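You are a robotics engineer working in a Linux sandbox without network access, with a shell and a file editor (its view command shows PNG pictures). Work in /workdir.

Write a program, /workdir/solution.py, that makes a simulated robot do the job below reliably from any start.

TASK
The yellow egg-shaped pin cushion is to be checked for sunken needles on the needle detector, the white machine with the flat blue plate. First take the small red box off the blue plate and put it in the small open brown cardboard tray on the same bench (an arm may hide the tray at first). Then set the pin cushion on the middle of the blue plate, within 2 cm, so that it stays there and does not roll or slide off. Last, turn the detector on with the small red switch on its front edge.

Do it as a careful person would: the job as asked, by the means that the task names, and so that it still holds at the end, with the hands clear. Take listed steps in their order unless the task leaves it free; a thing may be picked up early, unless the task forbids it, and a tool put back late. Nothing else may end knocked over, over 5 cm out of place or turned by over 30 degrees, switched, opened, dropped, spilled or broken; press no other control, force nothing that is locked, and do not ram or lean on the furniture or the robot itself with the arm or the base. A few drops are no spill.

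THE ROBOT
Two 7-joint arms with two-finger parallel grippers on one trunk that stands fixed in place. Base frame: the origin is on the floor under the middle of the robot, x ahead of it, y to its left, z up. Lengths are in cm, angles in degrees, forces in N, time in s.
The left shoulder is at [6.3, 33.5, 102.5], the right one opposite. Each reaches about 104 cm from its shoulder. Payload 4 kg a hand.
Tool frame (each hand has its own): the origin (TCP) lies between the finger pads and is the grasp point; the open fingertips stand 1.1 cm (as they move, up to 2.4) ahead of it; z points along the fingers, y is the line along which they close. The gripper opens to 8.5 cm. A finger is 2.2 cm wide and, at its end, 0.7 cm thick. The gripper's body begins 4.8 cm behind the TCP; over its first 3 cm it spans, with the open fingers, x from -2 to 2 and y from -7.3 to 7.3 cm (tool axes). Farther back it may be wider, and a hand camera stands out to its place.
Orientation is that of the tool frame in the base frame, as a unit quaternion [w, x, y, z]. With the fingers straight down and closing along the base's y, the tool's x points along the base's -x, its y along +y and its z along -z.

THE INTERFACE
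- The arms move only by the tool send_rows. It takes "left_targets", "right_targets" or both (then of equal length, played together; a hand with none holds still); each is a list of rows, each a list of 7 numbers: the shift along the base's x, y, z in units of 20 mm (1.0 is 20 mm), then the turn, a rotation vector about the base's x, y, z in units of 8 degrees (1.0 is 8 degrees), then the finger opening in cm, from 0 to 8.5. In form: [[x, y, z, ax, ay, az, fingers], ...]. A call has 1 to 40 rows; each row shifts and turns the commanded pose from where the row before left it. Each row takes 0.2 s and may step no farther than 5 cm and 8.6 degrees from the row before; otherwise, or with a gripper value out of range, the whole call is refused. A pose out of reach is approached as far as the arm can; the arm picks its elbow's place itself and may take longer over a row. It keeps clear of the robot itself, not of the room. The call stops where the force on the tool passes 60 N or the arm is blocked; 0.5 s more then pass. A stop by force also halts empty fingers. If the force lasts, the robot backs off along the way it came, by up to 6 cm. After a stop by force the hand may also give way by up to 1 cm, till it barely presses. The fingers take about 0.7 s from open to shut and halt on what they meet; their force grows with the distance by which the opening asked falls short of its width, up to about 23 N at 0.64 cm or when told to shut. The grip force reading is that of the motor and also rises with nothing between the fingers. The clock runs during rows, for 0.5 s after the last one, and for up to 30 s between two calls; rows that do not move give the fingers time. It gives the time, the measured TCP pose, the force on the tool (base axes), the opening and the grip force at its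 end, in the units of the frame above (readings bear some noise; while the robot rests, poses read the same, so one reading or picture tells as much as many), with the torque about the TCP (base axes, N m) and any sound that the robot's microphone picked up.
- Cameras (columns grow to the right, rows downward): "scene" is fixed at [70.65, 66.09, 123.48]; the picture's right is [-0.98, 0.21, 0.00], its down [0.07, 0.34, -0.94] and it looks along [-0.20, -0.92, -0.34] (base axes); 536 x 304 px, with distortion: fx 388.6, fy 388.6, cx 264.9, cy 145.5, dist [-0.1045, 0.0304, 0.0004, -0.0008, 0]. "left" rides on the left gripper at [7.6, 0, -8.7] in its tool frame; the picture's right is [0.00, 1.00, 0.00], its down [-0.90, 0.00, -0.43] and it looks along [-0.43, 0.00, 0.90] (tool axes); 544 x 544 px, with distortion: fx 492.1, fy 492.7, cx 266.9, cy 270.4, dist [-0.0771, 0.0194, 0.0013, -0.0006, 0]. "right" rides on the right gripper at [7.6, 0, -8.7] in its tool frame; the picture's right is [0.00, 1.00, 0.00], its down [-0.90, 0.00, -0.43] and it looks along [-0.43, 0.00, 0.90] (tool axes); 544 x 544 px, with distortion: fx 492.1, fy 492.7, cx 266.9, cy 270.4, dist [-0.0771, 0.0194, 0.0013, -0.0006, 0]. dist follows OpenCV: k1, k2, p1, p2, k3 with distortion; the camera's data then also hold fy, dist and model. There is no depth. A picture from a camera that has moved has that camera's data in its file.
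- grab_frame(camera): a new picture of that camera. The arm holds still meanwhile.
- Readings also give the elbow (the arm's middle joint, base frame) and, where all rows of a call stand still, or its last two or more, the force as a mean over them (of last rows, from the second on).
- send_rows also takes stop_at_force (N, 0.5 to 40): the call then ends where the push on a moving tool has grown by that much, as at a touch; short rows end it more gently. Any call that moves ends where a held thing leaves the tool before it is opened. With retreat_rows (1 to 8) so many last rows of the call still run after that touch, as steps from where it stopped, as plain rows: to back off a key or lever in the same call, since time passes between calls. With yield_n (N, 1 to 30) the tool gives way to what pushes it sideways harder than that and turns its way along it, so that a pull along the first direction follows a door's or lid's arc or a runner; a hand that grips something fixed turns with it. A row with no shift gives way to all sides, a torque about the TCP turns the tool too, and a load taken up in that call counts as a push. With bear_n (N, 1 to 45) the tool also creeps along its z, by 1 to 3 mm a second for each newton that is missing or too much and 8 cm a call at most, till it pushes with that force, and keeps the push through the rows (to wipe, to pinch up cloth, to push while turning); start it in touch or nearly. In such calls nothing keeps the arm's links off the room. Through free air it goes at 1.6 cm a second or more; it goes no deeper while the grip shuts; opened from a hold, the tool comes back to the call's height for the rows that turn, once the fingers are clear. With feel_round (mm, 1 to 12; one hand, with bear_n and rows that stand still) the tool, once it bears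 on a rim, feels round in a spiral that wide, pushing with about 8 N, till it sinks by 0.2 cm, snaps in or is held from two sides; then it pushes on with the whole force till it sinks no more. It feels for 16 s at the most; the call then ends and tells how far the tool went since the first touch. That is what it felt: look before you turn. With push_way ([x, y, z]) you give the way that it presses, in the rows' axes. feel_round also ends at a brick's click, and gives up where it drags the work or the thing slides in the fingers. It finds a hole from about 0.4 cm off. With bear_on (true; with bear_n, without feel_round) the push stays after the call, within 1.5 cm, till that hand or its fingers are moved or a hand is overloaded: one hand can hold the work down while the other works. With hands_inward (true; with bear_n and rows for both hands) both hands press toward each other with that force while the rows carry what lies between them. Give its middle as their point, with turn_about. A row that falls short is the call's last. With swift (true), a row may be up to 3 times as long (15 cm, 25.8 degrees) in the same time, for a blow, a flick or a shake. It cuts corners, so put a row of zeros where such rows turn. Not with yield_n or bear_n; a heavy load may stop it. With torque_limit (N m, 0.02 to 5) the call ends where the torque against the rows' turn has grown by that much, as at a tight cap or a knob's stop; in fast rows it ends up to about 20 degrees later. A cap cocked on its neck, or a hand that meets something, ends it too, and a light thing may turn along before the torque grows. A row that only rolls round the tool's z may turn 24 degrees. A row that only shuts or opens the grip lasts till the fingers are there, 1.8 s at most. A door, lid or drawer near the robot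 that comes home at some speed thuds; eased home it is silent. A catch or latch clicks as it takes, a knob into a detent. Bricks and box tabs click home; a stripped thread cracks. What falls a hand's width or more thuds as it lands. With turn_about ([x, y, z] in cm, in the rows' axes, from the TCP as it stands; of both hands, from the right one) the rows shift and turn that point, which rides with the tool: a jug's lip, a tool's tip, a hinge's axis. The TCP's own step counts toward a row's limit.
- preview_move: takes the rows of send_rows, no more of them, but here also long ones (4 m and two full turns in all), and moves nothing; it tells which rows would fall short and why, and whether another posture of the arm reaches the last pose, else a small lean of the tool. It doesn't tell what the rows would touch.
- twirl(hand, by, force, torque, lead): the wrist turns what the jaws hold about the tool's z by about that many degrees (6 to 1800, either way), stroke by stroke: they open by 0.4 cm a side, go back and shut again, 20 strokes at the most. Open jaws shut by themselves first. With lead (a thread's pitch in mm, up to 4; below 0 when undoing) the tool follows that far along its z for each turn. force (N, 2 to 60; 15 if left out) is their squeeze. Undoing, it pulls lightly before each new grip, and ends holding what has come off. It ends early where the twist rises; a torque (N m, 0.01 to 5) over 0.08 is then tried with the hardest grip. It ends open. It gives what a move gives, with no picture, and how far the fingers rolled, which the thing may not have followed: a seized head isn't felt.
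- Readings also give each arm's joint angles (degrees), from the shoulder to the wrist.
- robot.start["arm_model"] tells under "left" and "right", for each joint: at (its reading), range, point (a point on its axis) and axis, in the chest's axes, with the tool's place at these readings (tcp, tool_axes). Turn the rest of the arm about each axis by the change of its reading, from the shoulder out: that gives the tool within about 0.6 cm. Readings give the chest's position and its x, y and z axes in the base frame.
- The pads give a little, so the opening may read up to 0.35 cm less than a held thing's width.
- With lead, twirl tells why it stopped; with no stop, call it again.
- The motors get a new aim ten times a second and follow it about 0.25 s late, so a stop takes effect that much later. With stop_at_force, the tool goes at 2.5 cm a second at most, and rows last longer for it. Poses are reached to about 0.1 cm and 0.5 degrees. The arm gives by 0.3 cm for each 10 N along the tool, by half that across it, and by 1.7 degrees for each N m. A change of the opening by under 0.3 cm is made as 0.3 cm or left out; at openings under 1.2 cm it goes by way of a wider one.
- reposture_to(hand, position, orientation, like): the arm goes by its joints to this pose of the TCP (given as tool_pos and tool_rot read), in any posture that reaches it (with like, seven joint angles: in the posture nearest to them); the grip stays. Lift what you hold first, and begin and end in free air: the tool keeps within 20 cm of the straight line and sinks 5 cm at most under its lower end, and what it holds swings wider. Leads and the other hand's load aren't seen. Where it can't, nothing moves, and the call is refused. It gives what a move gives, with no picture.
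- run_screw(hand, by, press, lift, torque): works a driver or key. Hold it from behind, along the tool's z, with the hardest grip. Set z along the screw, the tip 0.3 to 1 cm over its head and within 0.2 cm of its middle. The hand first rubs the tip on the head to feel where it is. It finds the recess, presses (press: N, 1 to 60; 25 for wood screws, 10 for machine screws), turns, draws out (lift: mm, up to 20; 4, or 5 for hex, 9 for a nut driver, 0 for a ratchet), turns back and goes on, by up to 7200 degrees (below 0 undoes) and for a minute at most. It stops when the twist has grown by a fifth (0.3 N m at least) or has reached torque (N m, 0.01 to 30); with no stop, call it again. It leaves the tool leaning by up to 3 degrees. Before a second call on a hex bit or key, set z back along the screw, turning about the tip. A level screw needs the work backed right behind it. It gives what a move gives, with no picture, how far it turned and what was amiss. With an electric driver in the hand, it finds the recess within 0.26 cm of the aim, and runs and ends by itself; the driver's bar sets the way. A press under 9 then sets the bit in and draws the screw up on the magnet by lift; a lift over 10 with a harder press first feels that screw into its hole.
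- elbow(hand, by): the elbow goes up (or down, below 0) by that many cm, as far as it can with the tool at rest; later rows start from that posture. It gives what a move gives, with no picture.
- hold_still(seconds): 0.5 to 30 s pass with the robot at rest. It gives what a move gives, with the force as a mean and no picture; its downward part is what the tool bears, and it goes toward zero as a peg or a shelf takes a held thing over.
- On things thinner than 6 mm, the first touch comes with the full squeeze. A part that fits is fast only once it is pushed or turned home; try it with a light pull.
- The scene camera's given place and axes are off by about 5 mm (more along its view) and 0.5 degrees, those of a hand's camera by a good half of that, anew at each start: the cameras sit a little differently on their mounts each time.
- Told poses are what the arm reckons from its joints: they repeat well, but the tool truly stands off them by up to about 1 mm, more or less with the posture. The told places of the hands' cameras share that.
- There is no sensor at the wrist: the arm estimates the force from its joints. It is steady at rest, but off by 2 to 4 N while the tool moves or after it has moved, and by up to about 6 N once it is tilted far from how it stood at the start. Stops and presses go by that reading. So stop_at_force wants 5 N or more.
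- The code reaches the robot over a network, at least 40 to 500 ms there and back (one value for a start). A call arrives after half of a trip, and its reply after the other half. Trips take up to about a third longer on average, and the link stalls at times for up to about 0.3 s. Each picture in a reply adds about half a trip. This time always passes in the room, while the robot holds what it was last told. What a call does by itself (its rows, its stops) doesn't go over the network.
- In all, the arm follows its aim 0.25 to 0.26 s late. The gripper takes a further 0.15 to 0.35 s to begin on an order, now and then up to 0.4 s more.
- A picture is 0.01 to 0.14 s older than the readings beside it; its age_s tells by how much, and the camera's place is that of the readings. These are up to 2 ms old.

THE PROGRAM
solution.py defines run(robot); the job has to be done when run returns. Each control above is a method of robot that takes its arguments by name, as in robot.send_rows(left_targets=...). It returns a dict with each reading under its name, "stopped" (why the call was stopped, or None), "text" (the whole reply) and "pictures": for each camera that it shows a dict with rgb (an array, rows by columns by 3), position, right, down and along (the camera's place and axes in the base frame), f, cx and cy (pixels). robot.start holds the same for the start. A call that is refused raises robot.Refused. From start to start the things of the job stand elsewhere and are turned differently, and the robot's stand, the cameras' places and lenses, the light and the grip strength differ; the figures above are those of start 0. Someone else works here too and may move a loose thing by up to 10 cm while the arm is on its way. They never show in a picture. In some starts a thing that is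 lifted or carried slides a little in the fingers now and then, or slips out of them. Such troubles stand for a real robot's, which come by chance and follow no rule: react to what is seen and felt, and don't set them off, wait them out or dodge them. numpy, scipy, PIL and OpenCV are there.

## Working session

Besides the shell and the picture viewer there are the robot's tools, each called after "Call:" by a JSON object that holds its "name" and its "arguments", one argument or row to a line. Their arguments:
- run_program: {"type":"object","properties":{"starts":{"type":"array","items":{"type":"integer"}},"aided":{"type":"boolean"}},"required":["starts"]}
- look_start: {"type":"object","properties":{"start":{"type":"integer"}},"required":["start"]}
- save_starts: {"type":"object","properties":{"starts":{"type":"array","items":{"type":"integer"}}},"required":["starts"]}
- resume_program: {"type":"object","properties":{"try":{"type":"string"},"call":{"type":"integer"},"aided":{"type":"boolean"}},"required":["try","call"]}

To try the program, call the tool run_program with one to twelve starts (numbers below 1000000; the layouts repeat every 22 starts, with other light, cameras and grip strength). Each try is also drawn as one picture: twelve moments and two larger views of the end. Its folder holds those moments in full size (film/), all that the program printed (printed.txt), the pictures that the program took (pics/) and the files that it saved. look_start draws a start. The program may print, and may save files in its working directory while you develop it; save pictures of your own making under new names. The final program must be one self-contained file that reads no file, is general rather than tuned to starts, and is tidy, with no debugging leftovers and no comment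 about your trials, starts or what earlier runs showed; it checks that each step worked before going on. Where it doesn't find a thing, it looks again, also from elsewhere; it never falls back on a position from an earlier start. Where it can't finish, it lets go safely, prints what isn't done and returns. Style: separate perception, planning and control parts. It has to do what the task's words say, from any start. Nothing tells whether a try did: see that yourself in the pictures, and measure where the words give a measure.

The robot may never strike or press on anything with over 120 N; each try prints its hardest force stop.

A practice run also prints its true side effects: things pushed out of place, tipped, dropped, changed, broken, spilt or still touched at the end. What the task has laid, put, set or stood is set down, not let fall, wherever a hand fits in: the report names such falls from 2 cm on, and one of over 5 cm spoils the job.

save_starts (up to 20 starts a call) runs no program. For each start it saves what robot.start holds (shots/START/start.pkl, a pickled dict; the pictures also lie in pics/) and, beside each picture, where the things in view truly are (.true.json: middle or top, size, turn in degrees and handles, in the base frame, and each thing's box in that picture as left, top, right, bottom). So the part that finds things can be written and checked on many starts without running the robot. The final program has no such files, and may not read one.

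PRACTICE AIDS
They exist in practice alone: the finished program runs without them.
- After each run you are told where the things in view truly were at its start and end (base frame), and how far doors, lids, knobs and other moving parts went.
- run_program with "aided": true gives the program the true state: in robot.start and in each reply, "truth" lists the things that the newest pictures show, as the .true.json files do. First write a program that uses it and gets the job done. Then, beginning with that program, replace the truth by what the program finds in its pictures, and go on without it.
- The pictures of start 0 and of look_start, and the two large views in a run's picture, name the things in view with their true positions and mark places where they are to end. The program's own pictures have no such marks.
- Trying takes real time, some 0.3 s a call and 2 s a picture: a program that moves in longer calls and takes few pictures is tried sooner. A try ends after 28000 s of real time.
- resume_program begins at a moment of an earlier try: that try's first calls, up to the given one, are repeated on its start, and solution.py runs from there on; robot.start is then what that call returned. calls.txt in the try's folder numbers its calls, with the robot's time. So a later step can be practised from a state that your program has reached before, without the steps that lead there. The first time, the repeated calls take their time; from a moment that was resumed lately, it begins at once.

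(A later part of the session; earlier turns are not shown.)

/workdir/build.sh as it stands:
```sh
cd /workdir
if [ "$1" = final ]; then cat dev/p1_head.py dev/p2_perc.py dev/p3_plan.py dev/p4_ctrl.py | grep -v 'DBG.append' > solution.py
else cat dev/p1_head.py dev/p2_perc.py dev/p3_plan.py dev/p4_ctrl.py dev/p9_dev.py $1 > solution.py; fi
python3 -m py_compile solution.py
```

Call:
{"name": "run_program", "arguments": {
  "starts": [17,18,19,20,21]
}}

```text
start 17: the program ran to its end; ended at 244 s after 80 calls; force stops 0; side effects: none; picture: runs/020_start17/film.png
truly, at the start (base frame, cm): hook box middle [73.5, -40.0, 84.1], turned -90.0 degrees; bits tray top [59.8, -1.5, 78.5], turned 179.0 degrees; pin cushion middle [63.5, -14.3, 80.7], turned -3.0 degrees; needle detector plate top [73.5, -40.0, 83.0], turned -90.0 degrees; needle detector power switch middle [54.9, -50.0, 80.1], turned to -0.0 degrees (shut 0.0, open 50.0); jacket on a hanger middle [22.7, -72.1, 109.1], turned -92.0 degrees; bagged skirt middle [64.0, -69.0, 79.6], turned -87.0 degrees; jacket on a hanger middle [14.6, -72.2, 109.1], turned -89.0 degrees; bits tray middle [59.8, -1.5, 80.5], turned 179.0 degrees; empty spool middle [56.0, 13.0, 79.2], turned -90.0 degrees; work ticket middle [51.5, -28.0, 78.1], its own corners [[49.5, -24.2, 78.0], [48.5, -31.1, 78.0], [53.5, -31.8, 78.0], [54.5, -24.9, 78.0]], 100% lying open; skirt on a hanger middle [8.6, -72.1, 112.9], turned -90.0 degrees; shirt button middle [54.3, 20.8, 78.5], turned -43.0 degrees; ribbon winder zero key middle [70.7, -11.0, 81.0], slid to -0.0 (shut 0.0, open 0.4); blazer button middle [57.7, 20.8, 78.5], turned -60.0 degrees
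truly, at the end (base frame, cm): hook box middle [59.8, -1.8, 79.4], turned -3.0 degrees; bits tray top [59.8, -1.5, 78.5], turned 178.0 degrees; pin cushion middle [73.7, -40.2, 85.7], turned -69.0 degrees; needle detector plate top [73.5, -40.0, 83.0], turned -90.0 degrees; needle detector power switch middle [54.9, -50.0, 81.5], turned to 48.3 degrees (shut 0.0, open 50.0); needle detector middle [78.5, -40.0, 84.2], turned -90.0 degrees; sixth row fourth notion drawer middle [98.7, -33.7, 117.0], slid to 0.0 (shut 0.0, open 12.8); sixth row fifth notion drawer middle [98.7, -47.5, 117.0], slid to 0.0 (shut 0.0, open 12.8); fifth row fourth notion drawer middle [98.7, -33.7, 126.3], slid to 0.0 (shut 0.0, open 12.8); fifth row fifth notion drawer middle [98.7, -47.5, 126.3], slid to 0.0 (shut 0.0, open 12.8); sixth row third notion drawer middle [98.7, -19.9, 117.0], slid to 0.0 (shut 0.0, open 12.8); work ticket middle [51.5, -28.0, 78.1], its own corners [[49.5, -24.2, 78.0], [48.5, -31.1, 78.0], [53.5, -31.8, 78.0], [54.5, -24.9, 78.0]], 100% lying open; sixth row sixth notion drawer middle [98.7, -61.3, 117.0], slid to 0.0 (shut 0.0, open 12.8); take-up turntable middle [78.5, -11.0, 83.9], turned to 0.0 degrees (shut 0.0, open 360.0); ribbon winder zero key middle [70.7, -11.0, 81.0], slid to -0.0 (shut 0.0, open 0.4); fifth row third notion drawer middle [98.7, -19.9, 126.3], slid to 0.0 (shut 0.0, open 12.8)
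truly, parts that move: needle detector power switch turns from 0 (shut) to 50 (open) degrees: -0 at the start, -0 to 48.3 on the way, 48.3 at the end; ribbon winder zero key slides from 0 (shut) to 4 (open) mm: -0 at the start, -0 to -0 on the way, -0 at the end; take-up turntable turns from 0 (shut) to 360 (open) degrees: 0 at the start, 0 to 0 on the way, 0 at the end; sixth row fourth notion drawer slides from 0 (shut) to 128 (open) mm: 0 at the start, 0 to 0 on the way, 0 at the end; sixth row fifth notion drawer slides from 0 (shut) to 128 (open) mm: 0 at the start, 0 to 0 on the way, 0 at the end; sixth row third notion drawer slides from 0 (shut) to 128 (open) mm: 0 at the start, 0 to 0 on the way, 0 at the end; ribbon winder crank turns from 0 (shut) to 360 (open) degrees: 0 at the start, 0 to 0 on the way, 0 at the end; fifth row fourth notion drawer slides from 0 (shut) to 128 (open) mm: 0 at the start, 0 to 0 on the way, 0 at the end
Done: find the detector.
Done: put the red box in the tray.
Done: set the pin cushion on the middle of the plate.
Done: turn the detector on.
Done: make sure that the pin cushion has stayed in place.

start 18: the program ran to its end; ended at 261 s after 102 calls; force stops 0; side effects: none; picture: runs/020_start18/film.png
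truly, at the start (base frame, cm): hook box middle [73.5, -40.0, 84.1], turned -90.0 degrees; bits tray top [58.8, -2.7, 78.5], turned 157.0 degrees; pin cushion middle [55.2, -17.8, 80.7], turned -95.0 degrees; needle detector plate top [73.5, -40.0, 83.0], turned -90.0 degrees; needle detector power switch middle [54.9, -50.0, 80.1], turned to -0.0 degrees (shut 0.0, open 50.0); bagged skirt middle [64.0, -69.0, 79.6], turned -87.0 degrees; jacket on a hanger middle [22.6, -72.1, 109.1], turned -92.0 degrees; jacket on a hanger middle [14.6, -72.2, 109.1], turned -89.0 degrees; work ticket middle [51.5, -28.0, 78.1], its own corners [[49.5, -24.2, 78.0], [48.5, -31.1, 78.0], [53.5, -31.8, 78.0], [54.5, -24.9, 78.0]], 100% lying open; bits tray middle [58.8, -2.7, 80.5], turned 157.0 degrees; needle detector middle [78.5, -40.0, 84.2], turned -90.0 degrees; empty spool middle [56.0, 13.0, 79.2], turned -90.0 degrees; skirt on a hanger middle [8.6, -72.1, 112.9], turned -90.0 degrees
truly, at the end (base frame, cm): hook box middle [58.8, -2.8, 79.4], turned -24.0 degrees; bits tray top [58.8, -2.7, 78.5], turned 157.0 degrees; pin cushion middle [73.5, -40.1, 85.7], turned -96.0 degrees; needle detector plate top [73.5, -40.0, 83.0], turned -90.0 degrees; needle detector power switch middle [54.9, -50.0, 81.5], turned to 49.6 degrees (shut 0.0, open 50.0); needle detector middle [78.5, -40.0, 84.2], turned -90.0 degrees; sixth row fourth notion drawer middle [98.7, -33.7, 117.0], slid to 0.0 (shut 0.0, open 12.8); sixth row fifth notion drawer middle [98.7, -47.5, 117.0], slid to 0.0 (shut 0.0, open 12.8); fifth row fourth notion drawer middle [98.7, -33.7, 126.3], slid to 0.0 (shut 0.0, open 12.8); fifth row fifth notion drawer middle [98.7, -47.5, 126.3], slid to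 0.0 (shut 0.0, open 12.8); sixth row third notion drawer middle [98.7, -19.9, 117.0], slid to 0.0 (shut 0.0, open 12.8); work ticket middle [51.5, -28.0, 78.1], its own corners [[49.5, -24.2, 78.0], [48.5, -31.1, 78.0], [53.5, -31.8, 78.0], [54.5, -24.9, 78.0]], 100% lying open; sixth row sixth notion drawer middle [98.7, -61.3, 117.0], slid to 0.0 (shut 0.0, open 12.8); take-up turntable middle [78.5, -11.0, 83.9], turned to 0.0 degrees (shut 0.0, open 360.0); ribbon winder zero key middle [70.7, -11.0, 81.0], slid to -0.0 (shut 0.0, open 0.4); fifth row third notion drawer middle [98.7, -19.9, 126.3], slid to 0.0 (shut 0.0, open 12.8)
truly, parts that move: needle detector power switch turns from 0 (shut) to 50 (open) degrees: -0 at the start, -0 to 49.6 on the way, 49.6 at the end; ribbon winder zero key slides from 0 (shut) to 4 (open) mm: -0 at the start, -0 to -0 on the way, -0 at the end; take-up turntable turns from 0 (shut) to 360 (open) degrees: 0 at the start, 0 to 0 on the way, 0 at the end; sixth row fourth notion drawer slides from 0 (shut) to 128 (open) mm: 0 at the start, 0 to 0 on the way, 0 at the end; sixth row fifth notion drawer slides from 0 (shut) to 128 (open) mm: 0 at the start, 0 to 0 on the way, 0 at the end; sixth row third notion drawer slides from 0 (shut) to 128 (open) mm: 0 at the start, 0 to 0 on the way, 0 at the end; fifth row fourth notion drawer slides from 0 (shut) to 128 (open) mm: 0 at the start, 0 to 0 on the way, 0 at the end; ribbon winder crank turns from 0 (shut) to 360 (open) degrees: 0 at the start, 0 to 0 on the way, 0 at the end
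Done: find the detector.
The box is no longer between the fingers.
The box slid in the fingers or met something.
Done: put the red box in the tray.
Done: set the pin cushion on the middle of the plate.
Done: turn the detector on.
Done: make sure that the pin cushion has stayed in place.

start 19: the program ran to its end; ended at 266 s after 135 calls; force stops 0; side effects: hook box was dropped, not set down; hook box was let fall 8 cm into its place; picture: runs/020_start19/film.png
truly, at the start (base frame, cm): hook box middle [73.5, -40.0, 84.1], turned -90.0 degrees; bits tray top [61.1, -1.8, 78.5], turned -91.0 degrees; pin cushion middle [59.0, -18.0, 80.7], turned -90.0 degrees; needle detector plate top [73.5, -40.0, 83.0], turned -90.0 degrees; needle detector power switch middle [54.9, -50.0, 80.1], turned to -0.0 degrees (shut 0.0, open 50.0); jacket on a hanger middle [22.7, -72.1, 109.1], turned -92.0 degrees; bagged skirt middle [64.0, -69.0, 79.6], turned -87.0 degrees; jacket on a hanger middle [14.6, -72.2, 109.1], turned -89.0 degrees; skirt on a hanger middle [8.6, -72.1, 112.9], turned -90.0 degrees; bits tray middle [61.1, -1.8, 80.5], turned -91.0 degrees; work ticket middle [51.5, -28.0, 78.1], its own corners [[49.5, -24.2, 78.0], [48.5, -31.1, 78.0], [53.5, -31.8, 78.0], [54.5, -24.9, 78.0]], 100% lying open; empty spool middle [56.0, 13.0, 79.2], turned -90.0 degrees; skirt on a hanger middle [2.7, -72.0, 112.9], turned -88.0 degrees
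truly, at the end (base frame, cm): hook box middle [67.9, -21.2, 79.1], turned -106.0 degrees; bits tray top [61.1, -1.8, 78.5], turned -91.0 degrees; pin cushion middle [59.0, -18.0, 80.7], turned -90.0 degrees; needle detector plate top [73.5, -40.0, 83.0], turned -90.0 degrees; ribbon winder zero key middle [70.7, -11.0, 81.0], slid to -0.0 (shut 0.0, open 0.4); take-up turntable middle [78.5, -11.0, 83.9], turned to 0.0 degrees (shut 0.0, open 360.0); work ticket middle [51.5, -28.0, 78.1], its own corners [[49.5, -24.2, 78.0], [48.5, -31.1, 78.0], [53.5, -31.8, 78.0], [54.5, -24.9, 78.0]], 100% lying open; ribbon winder crank middle [81.8, -2.0, 90.5], turned to 0.0 degrees (shut 0.0, open 360.0); bits tray middle [61.1, -1.8, 80.5], turned -91.0 degrees; ribbon winder middle [78.5, -2.0, 82.7], turned -90.0 degrees; needle detector middle [78.5, -40.0, 84.2], turned -90.0 degrees; sixth row third notion drawer middle [98.7, -19.9, 117.0], slid to 0.0 (shut 0.0, open 12.8); sixth row fourth notion drawer middle [98.7, -33.7, 117.0], slid to 0.0 (shut 0.0, open 12.8); sixth row second notion drawer middle [98.7, -6.1, 117.0], slid to 0.0 (shut 0.0, open 12.8); shirt button middle [54.3, 20.8, 78.5], turned -43.0 degrees; empty spool middle [56.0, 13.0, 79.2], turned -90.0 degrees
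truly, parts that move: needle detector power switch turns from 0 (shut) to 50 (open) degrees: -0 at the start, -0 to -0 on the way, -0 at the end; ribbon winder zero key slides from 0 (shut) to 4 (open) mm: -0 at the start, -0 to -0 on the way, -0 at the end; take-up turntable turns from 0 (shut) to 360 (open) degrees: 0 at the start, 0 to 0 on the way, 0 at the end; sixth row fourth notion drawer slides from 0 (shut) to 128 (open) mm: 0 at the start, 0 to 0 on the way, 0 at the end; sixth row fifth notion drawer slides from 0 (shut) to 128 (open) mm: 0 at the start, 0 to 0 on the way, 0 at the end; sixth row third notion drawer slides from 0 (shut) to 128 (open) mm: 0 at the start, 0 to 0 on the way, 0 at the end; ribbon winder crank turns from 0 (shut) to 360 (open) degrees: 0 at the start, 0 to 0 on the way, 0 at the end; fifth row fourth notion drawer slides from 0 (shut) to 128 (open) mm: 0 at the start, 0 to 0 on the way, 0 at the end
Done: find the detector.
The box slid in the fingers or met something.
The box slid in the fingers or met something.
The box slipped out of the fingers.
The box slipped out of the fingers.
The box slipped out of the fingers.
The box slipped out of the fingers.
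No free grasp on the box.
No free grasp on the box.
No free grasp on the box.
No free grasp on the box.
Stopped: the box could not be brought to its place. Not done: put the red box in the tray; set the pin cushion on the middle of the plate; turn the detector on; make sure that the pin cushion has stayed in place.

start 20: the program ran to its end; ended at 216 s after 79 calls; force stops 0; side effects: none; picture: runs/020_start20/film.png
truly, at the start (base frame, cm): hook box middle [78.5, -45.0, 84.1], turned -90.0 degrees; bits tray top [63.0, -7.0, 78.5], turned -90.0 degrees; pin cushion middle [70.2, -22.4, 80.7], turned 169.0 degrees; needle detector plate top [78.5, -45.0, 83.0], turned -90.0 degrees; needle detector power switch middle [59.9, -55.0, 80.1], turned to -0.0 degrees (shut 0.0, open 50.0); bits tray middle [63.0, -7.0, 80.5], turned -90.0 degrees; empty spool middle [61.0, 8.0, 79.2], turned -90.0 degrees; jacket on a hanger middle [27.6, -77.1, 109.1], turned -92.0 degrees; shirt button middle [59.3, 15.8, 78.5], turned -43.0 degrees; blazer button middle [62.7, 15.8, 78.5], turned -60.0 degrees; shirt button middle [59.3, 19.0, 78.5], turned -86.0 degrees; button dish middle [61.0, 19.0, 78.6], turned -90.0 degrees; blazer button middle [62.7, 19.0, 78.5], turned -27.0 degrees; ribbon winder crank middle [86.8, -7.0, 90.5], turned to 0.0 degrees (shut 0.0, open 360.0); ribbon winder zero key middle [75.7, -16.0, 81.0], slid to -0.0 (shut 0.0, open 0.4); work ticket middle [56.5, -33.0, 78.1], its own corners [[54.5, -29.2, 78.0], [53.5, -36.1, 78.0], [58.5, -36.8, 78.0], [59.5, -29.9, 78.0]], 100% lying open
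truly, at the end (base frame, cm): hook box middle [63.1, -7.2, 79.4], turned -90.0 degrees; bits tray top [63.0, -7.0, 78.5], turned -90.0 degrees; pin cushion middle [78.7, -45.1, 85.7], turned 91.0 degrees; needle detector plate top [78.5, -45.0, 83.0], turned -90.0 degrees; needle detector power switch middle [59.9, -55.0, 81.5], turned to 50.0 degrees (shut 0.0, open 50.0); needle detector middle [83.5, -45.0, 84.2], turned -90.0 degrees; sixth row fourth notion drawer middle [103.7, -38.7, 117.0], slid to 0.0 (shut 0.0, open 12.8); sixth row fifth notion drawer middle [103.7, -52.5, 117.0], slid to 0.0 (shut 0.0, open 12.8); fifth row fourth notion drawer middle [103.7, -38.7, 126.3], slid to 0.0 (shut 0.0, open 12.8); fifth row fifth notion drawer middle [103.7, -52.5, 126.3], slid to 0.0 (shut 0.0, open 12.8); sixth row third notion drawer middle [103.7, -24.9, 117.0], slid to 0.0 (shut 0.0, open 12.8); sixth row sixth notion drawer middle [103.7, -66.3, 117.0], slid to 0.0 (shut 0.0, open 12.8); work ticket middle [56.5, -33.0, 78.1], its own corners [[54.5, -29.2, 78.0], [53.5, -36.1, 78.0], [58.5, -36.8, 78.0], [59.5, -29.9, 78.0]], 100% lying open; take-up turntable middle [83.5, -16.0, 83.9], turned to 0.0 degrees (shut 0.0, open 360.0); fifth row third notion drawer middle [103.7, -24.9, 126.3], slid to 0.0 (shut 0.0, open 12.8); ribbon winder zero key middle [75.7, -16.0, 81.0], slid to -0.0 (shut 0.0, open 0.4)
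truly, parts that move: needle detector power switch turns from 0 (shut) to 50 (open) degrees: -0 at the start, -0 to 50 on the way, 50 at the end; ribbon winder crank turns from 0 (shut) to 360 (open) degrees: 0 at the start, 0 to 0 on the way, 0 at the end; ribbon winder zero key slides from 0 (shut) to 4 (open) mm: -0 at the start, -0 to -0 on the way, -0 at the end; take-up turntable turns from 0 (shut) to 360 (open) degrees: 0 at the start, 0 to 0 on the way, 0 at the end; sixth row fourth notion drawer slides from 0 (shut) to 128 (open) mm: 0 at the start, 0 to 0 on the way, 0 at the end; sixth row fifth notion drawer slides from 0 (shut) to 128 (open) mm: 0 at the start, 0 to 0 on the way, 0 at the end; sixth row third notion drawer slides from 0 (shut) to 128 (open) mm: 0 at the start, 0 to 0 on the way, 0 at the end; fifth row fourth notion drawer slides from 0 (shut) to 128 (open) mm: 0 at the start, 0 to 0 on the way, 0 at the end
Done: find the detector.
Done: put the red box in the tray.
Done: set the pin cushion on the middle of the plate.
Done: turn the detector on.
Done: make sure that the pin cushion has stayed in place.

start 21: the program ran to its end; ended at 234 s after 91 calls; force stops 0; side effects: none; picture: runs/020_start21/film.png
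truly, at the start (base frame, cm): hook box middle [78.5, -45.0, 84.1], turned -90.0 degrees; bits tray top [63.0, -7.0, 78.5], turned -90.0 degrees; pin cushion middle [60.4, -24.4, 80.7], turned -81.0 degrees; needle detector plate top [78.5, -45.0, 83.0], turned -90.0 degrees; needle detector power switch middle [59.9, -55.0, 80.1], turned to -0.0 degrees (shut 0.0, open 50.0); jacket on a hanger middle [27.6, -77.1, 109.1], turned -92.0 degrees; bits tray middle [63.0, -7.0, 80.5], turned -90.0 degrees; empty spool middle [61.0, 8.0, 79.2], turned -90.0 degrees; jacket on a hanger middle [19.6, -77.2, 109.1], turned -89.0 degrees; work ticket middle [56.5, -33.0, 78.1], its own corners [[54.5, -29.2, 78.0], [53.5, -36.1, 78.0], [58.5, -36.8, 78.0], [59.5, -29.9, 78.0]], 100% lying open; skirt on a hanger middle [13.6, -77.1, 112.9], turned -90.0 degrees; button dish middle [61.0, 19.0, 78.6], turned -90.0 degrees; bagged skirt middle [69.0, -74.0, 79.6], turned -87.0 degrees; skirt on a hanger middle [7.7, -77.0, 112.9], turned -88.0 degrees; ribbon winder zero key middle [75.7, -16.0, 81.0], slid to -0.0 (shut 0.0, open 0.4)
truly, at the end (base frame, cm): hook box middle [62.9, -6.8, 79.4], turned -90.0 degrees; bits tray top [63.0, -7.0, 78.5], turned -90.0 degrees; pin cushion middle [78.4, -44.9, 85.7], turned -86.0 degrees; needle detector plate top [78.5, -45.0, 83.0], turned -90.0 degrees; needle detector power switch middle [59.9, -55.0, 81.5], turned to 49.3 degrees (shut 0.0, open 50.0); needle detector middle [83.5, -45.0, 84.2], turned -90.0 degrees; sixth row fourth notion drawer middle [103.7, -38.7, 117.0], slid to 0.0 (shut 0.0, open 12.8); sixth row fifth notion drawer middle [103.7, -52.5, 117.0], slid to 0.0 (shut 0.0, open 12.8); fifth row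 fourth notion drawer middle [103.7, -38.7, 126.3], slid to 0.0 (shut 0.0, open 12.8); fifth row fifth notion drawer middle [103.7, -52.5, 126.3], slid to 0.0 (shut 0.0, open 12.8); sixth row third notion drawer middle [103.7, -24.9, 117.0], slid to 0.0 (shut 0.0, open 12.8); work ticket middle [56.5, -33.0, 78.1], its own corners [[54.5, -29.2, 78.0], [53.5, -36.1, 78.0], [58.5, -36.8, 78.0], [59.5, -29.9, 78.0]], 100% lying open; sixth row sixth notion drawer middle [103.7, -66.3, 117.0], slid to 0.0 (shut 0.0, open 12.8); take-up turntable middle [83.5, -16.0, 83.9], turned to 0.0 degrees (shut 0.0, open 360.0); ribbon winder zero key middle [75.7, -16.0, 81.0], slid to -0.0 (shut 0.0, open 0.4); fifth row third notion drawer middle [103.7, -24.9, 126.3], slid to 0.0 (shut 0.0, open 12.8)
truly, parts that move: needle detector power switch turns from 0 (shut) to 50 (open) degrees: -0 at the start, -0 to 49.3 on the way, 49.3 at the end; ribbon winder zero key slides from 0 (shut) to 4 (open) mm: -0 at the start, -0 to -0 on the way, -0 at the end; take-up turntable turns from 0 (shut) to 360 (open) degrees: 0 at the start, 0 to 0 on the way, 0 at the end; sixth row fourth notion drawer slides from 0 (shut) to 128 (open) mm: 0 at the start, 0 to 0 on the way, 0 at the end; sixth row fifth notion drawer slides from 0 (shut) to 128 (open) mm: 0 at the start, 0 to 0 on the way, 0 at the end; sixth row third notion drawer slides from 0 (shut) to 128 (open) mm: 0 at the start, 0 to 0 on the way, 0 at the end; ribbon winder crank turns from 0 (shut) to 360 (open) degrees: 0 at the start, 0 to 0 on the way, 0 at the end; fifth row fourth notion drawer slides from 0 (shut) to 128 (open) mm: 0 at the start, 0 to 0 on the way, 0 at the end
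Done: find the detector.
The box is no longer between the fingers.
Done: put the red box in the tray.
Done: set the pin cushion on the middle of the plate.
Done: turn the detector on.
Done: make sure that the pin cushion has stayed in place.
```

View /workdir/runs/020_start19/film.png

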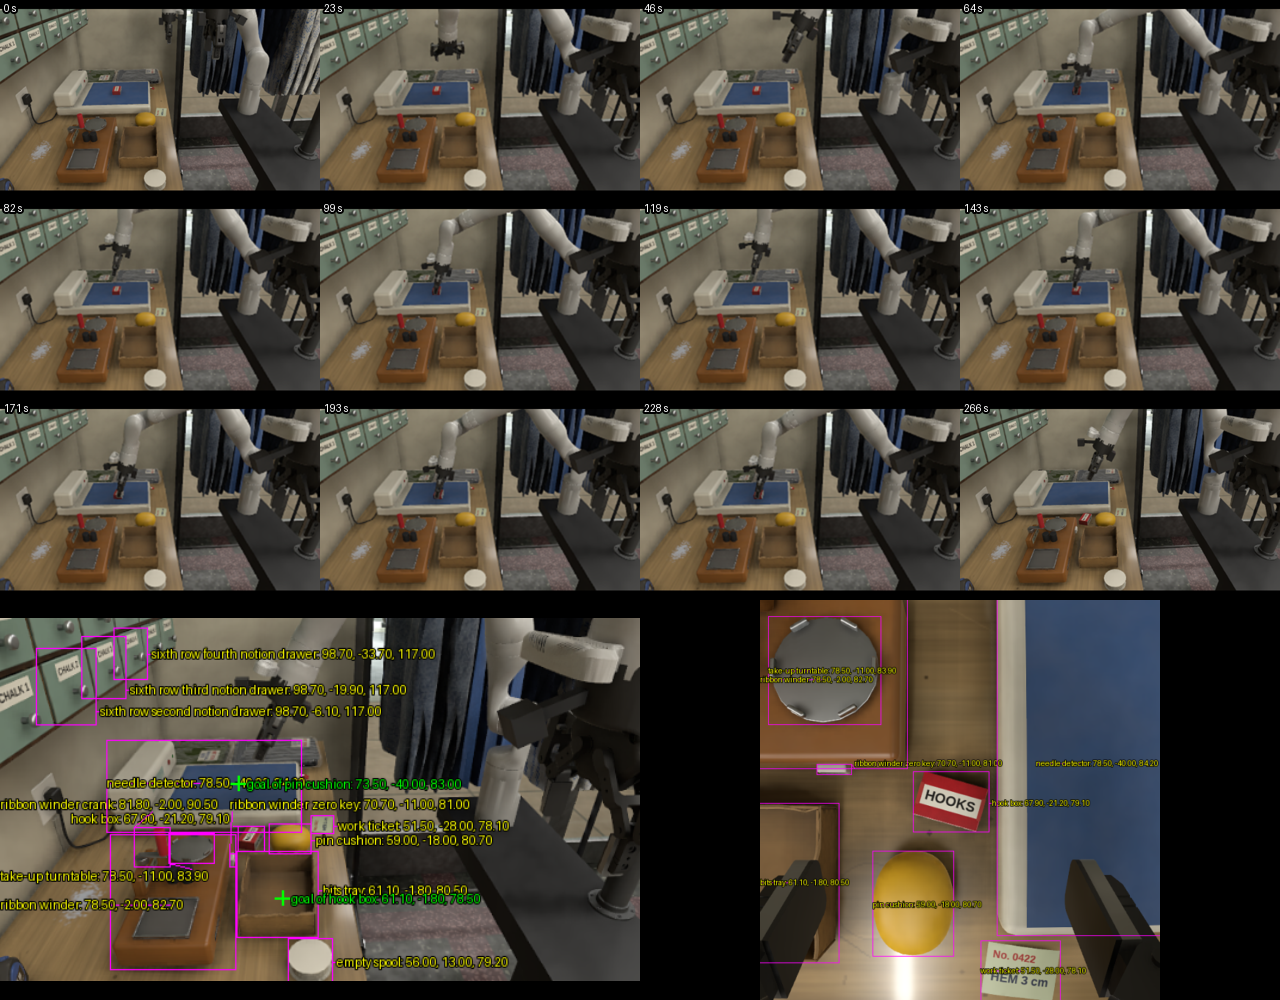

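```bash
cd /workdir && awk '{printf "%s:%s:%s ", $1,$2,substr($4,1,4)}' runs/020_start19/calls.txt | cut -c1-1900; bash build.sh
```

```text
1:7.7:repo 2:16.3:repo 3:16.5:grab 4:23.0:repo 5:23.2:grab 6:30.2:repo 7:30.4:grab 8:35.4:repo 9:35.7:grab 10:46.0:repo 11:46.3:grab 12:49.0:repo 13:49.3:grab 14:53.8:repo 15:54.1:grab 16:57.0:repo 17:57.3:grab 18:58.7:send 19:63.5:send 20:63.8:grab 21:65.8:send 22:67.7:hold 23:69.5:send 24:71.4:hold 25:72.3:send 26:73.6:send 27:75.5:hold 28:78.1:send 29:80.3:send 30:82.5:send 31:84.1:repo 32:84.4:grab 33:87.2:repo 34:87.5:grab 35:89.0:send 36:93.9:send 37:94.1:grab 38:96.0:send 39:98.0:hold 40:99.2:send 41:101.1:hold 42:102.1:send 43:103.2:send 44:105.2:hold 45:107.9:send 46:110.6:send 47:112.8:send 48:114.5:repo 49:114.8:grab 50:117.5:repo 51:117.8:grab 52:119.2:send 53:124.1:send 54:124.3:grab 55:126.1:send 56:128.1:hold 57:129.7:send 58:131.9:hold 59:133.6:send 60:134.8:send 61:136.8:hold 62:138.5:send 63:140.5:hold 64:143.2:send 65:145.5:send 66:147.2:repo 67:147.4:grab 68:150.4:repo 69:150.7:grab 70:152.1:send 71:157.0:send 72:157.3:grab 73:159.0:send 74:160.9:hold 75:162.1:send 76:164.1:hold 77:166.0:send 78:167.9:send 79:169.1:send 80:171.1:hold 81:172.3:send 82:174.3:hold 83:177.0:send 84:179.2:send 85:181.2:repo 86:181.5:grab 87:183.7:repo 88:183.9:grab 89:186.6:repo 90:186.9:grab 91:188.3:send 92:193.2:send 93:193.5:grab 94:195.4:send 95:197.4:hold 96:199.1:send 97:201.1:hold 98:202.9:send 99:204.1:send 100:206.1:hold 101:207.8:send 102:209.7:hold 103:212.3:send 104:214.4:send 105:216.1:repo 106:216.3:grab 107:219.0:repo 108:219.3:grab 109:220.8:send 110:225.6:send 111:225.9:grab 112:227.8:send 113:229.8:hold 114:231.5:send 115:233.5:hold 116:235.4:send 117:238.3:send 118:239.5:send 119:241.4:hold 120:242.6:send 121:244.5:hold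 122:247.4:send 123:249.6:send 124:252.1:repo 125:252.4:grab 126:255.1:repo 127:255.4:grab 128:257.6:repo 129:257.9:grab 130:260.1:repo 131:260.4:grab 132:262.5:repo 133:262.8:grab 134:265.0:repo 135:265.3:grab 
```

Call:
{"name": "run_program", "arguments": {
  "starts": [19],
  "aided": true
}}

```text
start 19: the program ran to its end; ended at 262 s after 102 calls; force stops 0; side effects: none; picture: runs/021_start19/film.png
truly, at the start (base frame, cm): hook box middle [73.5, -40.0, 84.1], turned -90.0 degrees; bits tray top [61.1, -1.8, 78.5], turned -91.0 degrees; pin cushion middle [59.0, -18.0, 80.7], turned -90.0 degrees; needle detector plate top [73.5, -40.0, 83.0], turned -90.0 degrees; needle detector power switch middle [54.9, -50.0, 80.1], turned to -0.0 degrees (shut 0.0, open 50.0); jacket on a hanger middle [22.7, -72.1, 109.1], turned -92.0 degrees; bagged skirt middle [64.0, -69.0, 79.6], turned -87.0 degrees; jacket on a hanger middle [14.6, -72.2, 109.1], turned -89.0 degrees; skirt on a hanger middle [8.6, -72.1, 112.9], turned -90.0 degrees; bits tray middle [61.1, -1.8, 80.5], turned -91.0 degrees; work ticket middle [51.5, -28.0, 78.1], its own corners [[49.5, -24.2, 78.0], [48.5, -31.1, 78.0], [53.5, -31.8, 78.0], [54.5, -24.9, 78.0]], 100% lying open; empty spool middle [56.0, 13.0, 79.2], turned -90.0 degrees; skirt on a hanger middle [2.7, -72.0, 112.9], turned -88.0 degrees
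truly, at the end (base frame, cm): hook box middle [61.1, -1.6, 79.4], turned -90.0 degrees; bits tray top [61.1, -1.8, 78.5], turned -91.0 degrees; pin cushion middle [73.7, -39.9, 85.7], turned -94.0 degrees; needle detector plate top [73.5, -40.0, 83.0], turned -90.0 degrees; needle detector power switch middle [54.9, -50.0, 81.5], turned to 50.0 degrees (shut 0.0, open 50.0); needle detector middle [78.5, -40.0, 84.2], turned -90.0 degrees; sixth row fourth notion drawer middle [98.7, -33.7, 117.0], slid to 0.0 (shut 0.0, open 12.8); sixth row fifth notion drawer middle [98.7, -47.5, 117.0], slid to 0.0 (shut 0.0, open 12.8); fifth row fourth notion drawer middle [98.7, -33.7, 126.3], slid to 0.0 (shut 0.0, open 12.8); fifth row fifth notion drawer middle [98.7, -47.5, 126.3], slid to 0.0 (shut 0.0, open 12.8); sixth row third notion drawer middle [98.7, -19.9, 117.0], slid to 0.0 (shut 0.0, open 12.8); work ticket middle [51.5, -28.0, 78.1], its own corners [[49.5, -24.2, 78.0], [48.5, -31.1, 78.0], [53.5, -31.8, 78.0], [54.5, -24.9, 78.0]], 100% lying open; sixth row sixth notion drawer middle [98.7, -61.3, 117.0], slid to 0.0 (shut 0.0, open 12.8); take-up turntable middle [78.5, -11.0, 83.9], turned to 0.0 degrees (shut 0.0, open 360.0); ribbon winder zero key middle [70.7, -11.0, 81.0], slid to -0.0 (shut 0.0, open 0.4); fifth row third notion drawer middle [98.7, -19.9, 126.3], slid to 0.0 (shut 0.0, open 12.8)
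truly, parts that move: needle detector power switch turns from 0 (shut) to 50 (open) degrees: -0 at the start, -0 to 50 on the way, 50 at the end; ribbon winder zero key slides from 0 (shut) to 4 (open) mm: -0 at the start, -0 to -0 on the way, -0 at the end; take-up turntable turns from 0 (shut) to 360 (open) degrees: 0 at the start, 0 to 0 on the way, 0 at the end; sixth row fourth notion drawer slides from 0 (shut) to 128 (open) mm: 0 at the start, 0 to 0 on the way, 0 at the end; sixth row fifth notion drawer slides from 0 (shut) to 128 (open) mm: 0 at the start, 0 to 0 on the way, 0 at the end; sixth row third notion drawer slides from 0 (shut) to 128 (open) mm: 0 at the start, 0 to 0 on the way, 0 at the end; ribbon winder crank turns from 0 (shut) to 360 (open) degrees: 0 at the start, 0 to 0 on the way, 0 at the end; fifth row fourth notion drawer slides from 0 (shut) to 128 (open) mm: 0 at the start, 0 to 0 on the way, 0 at the end
```

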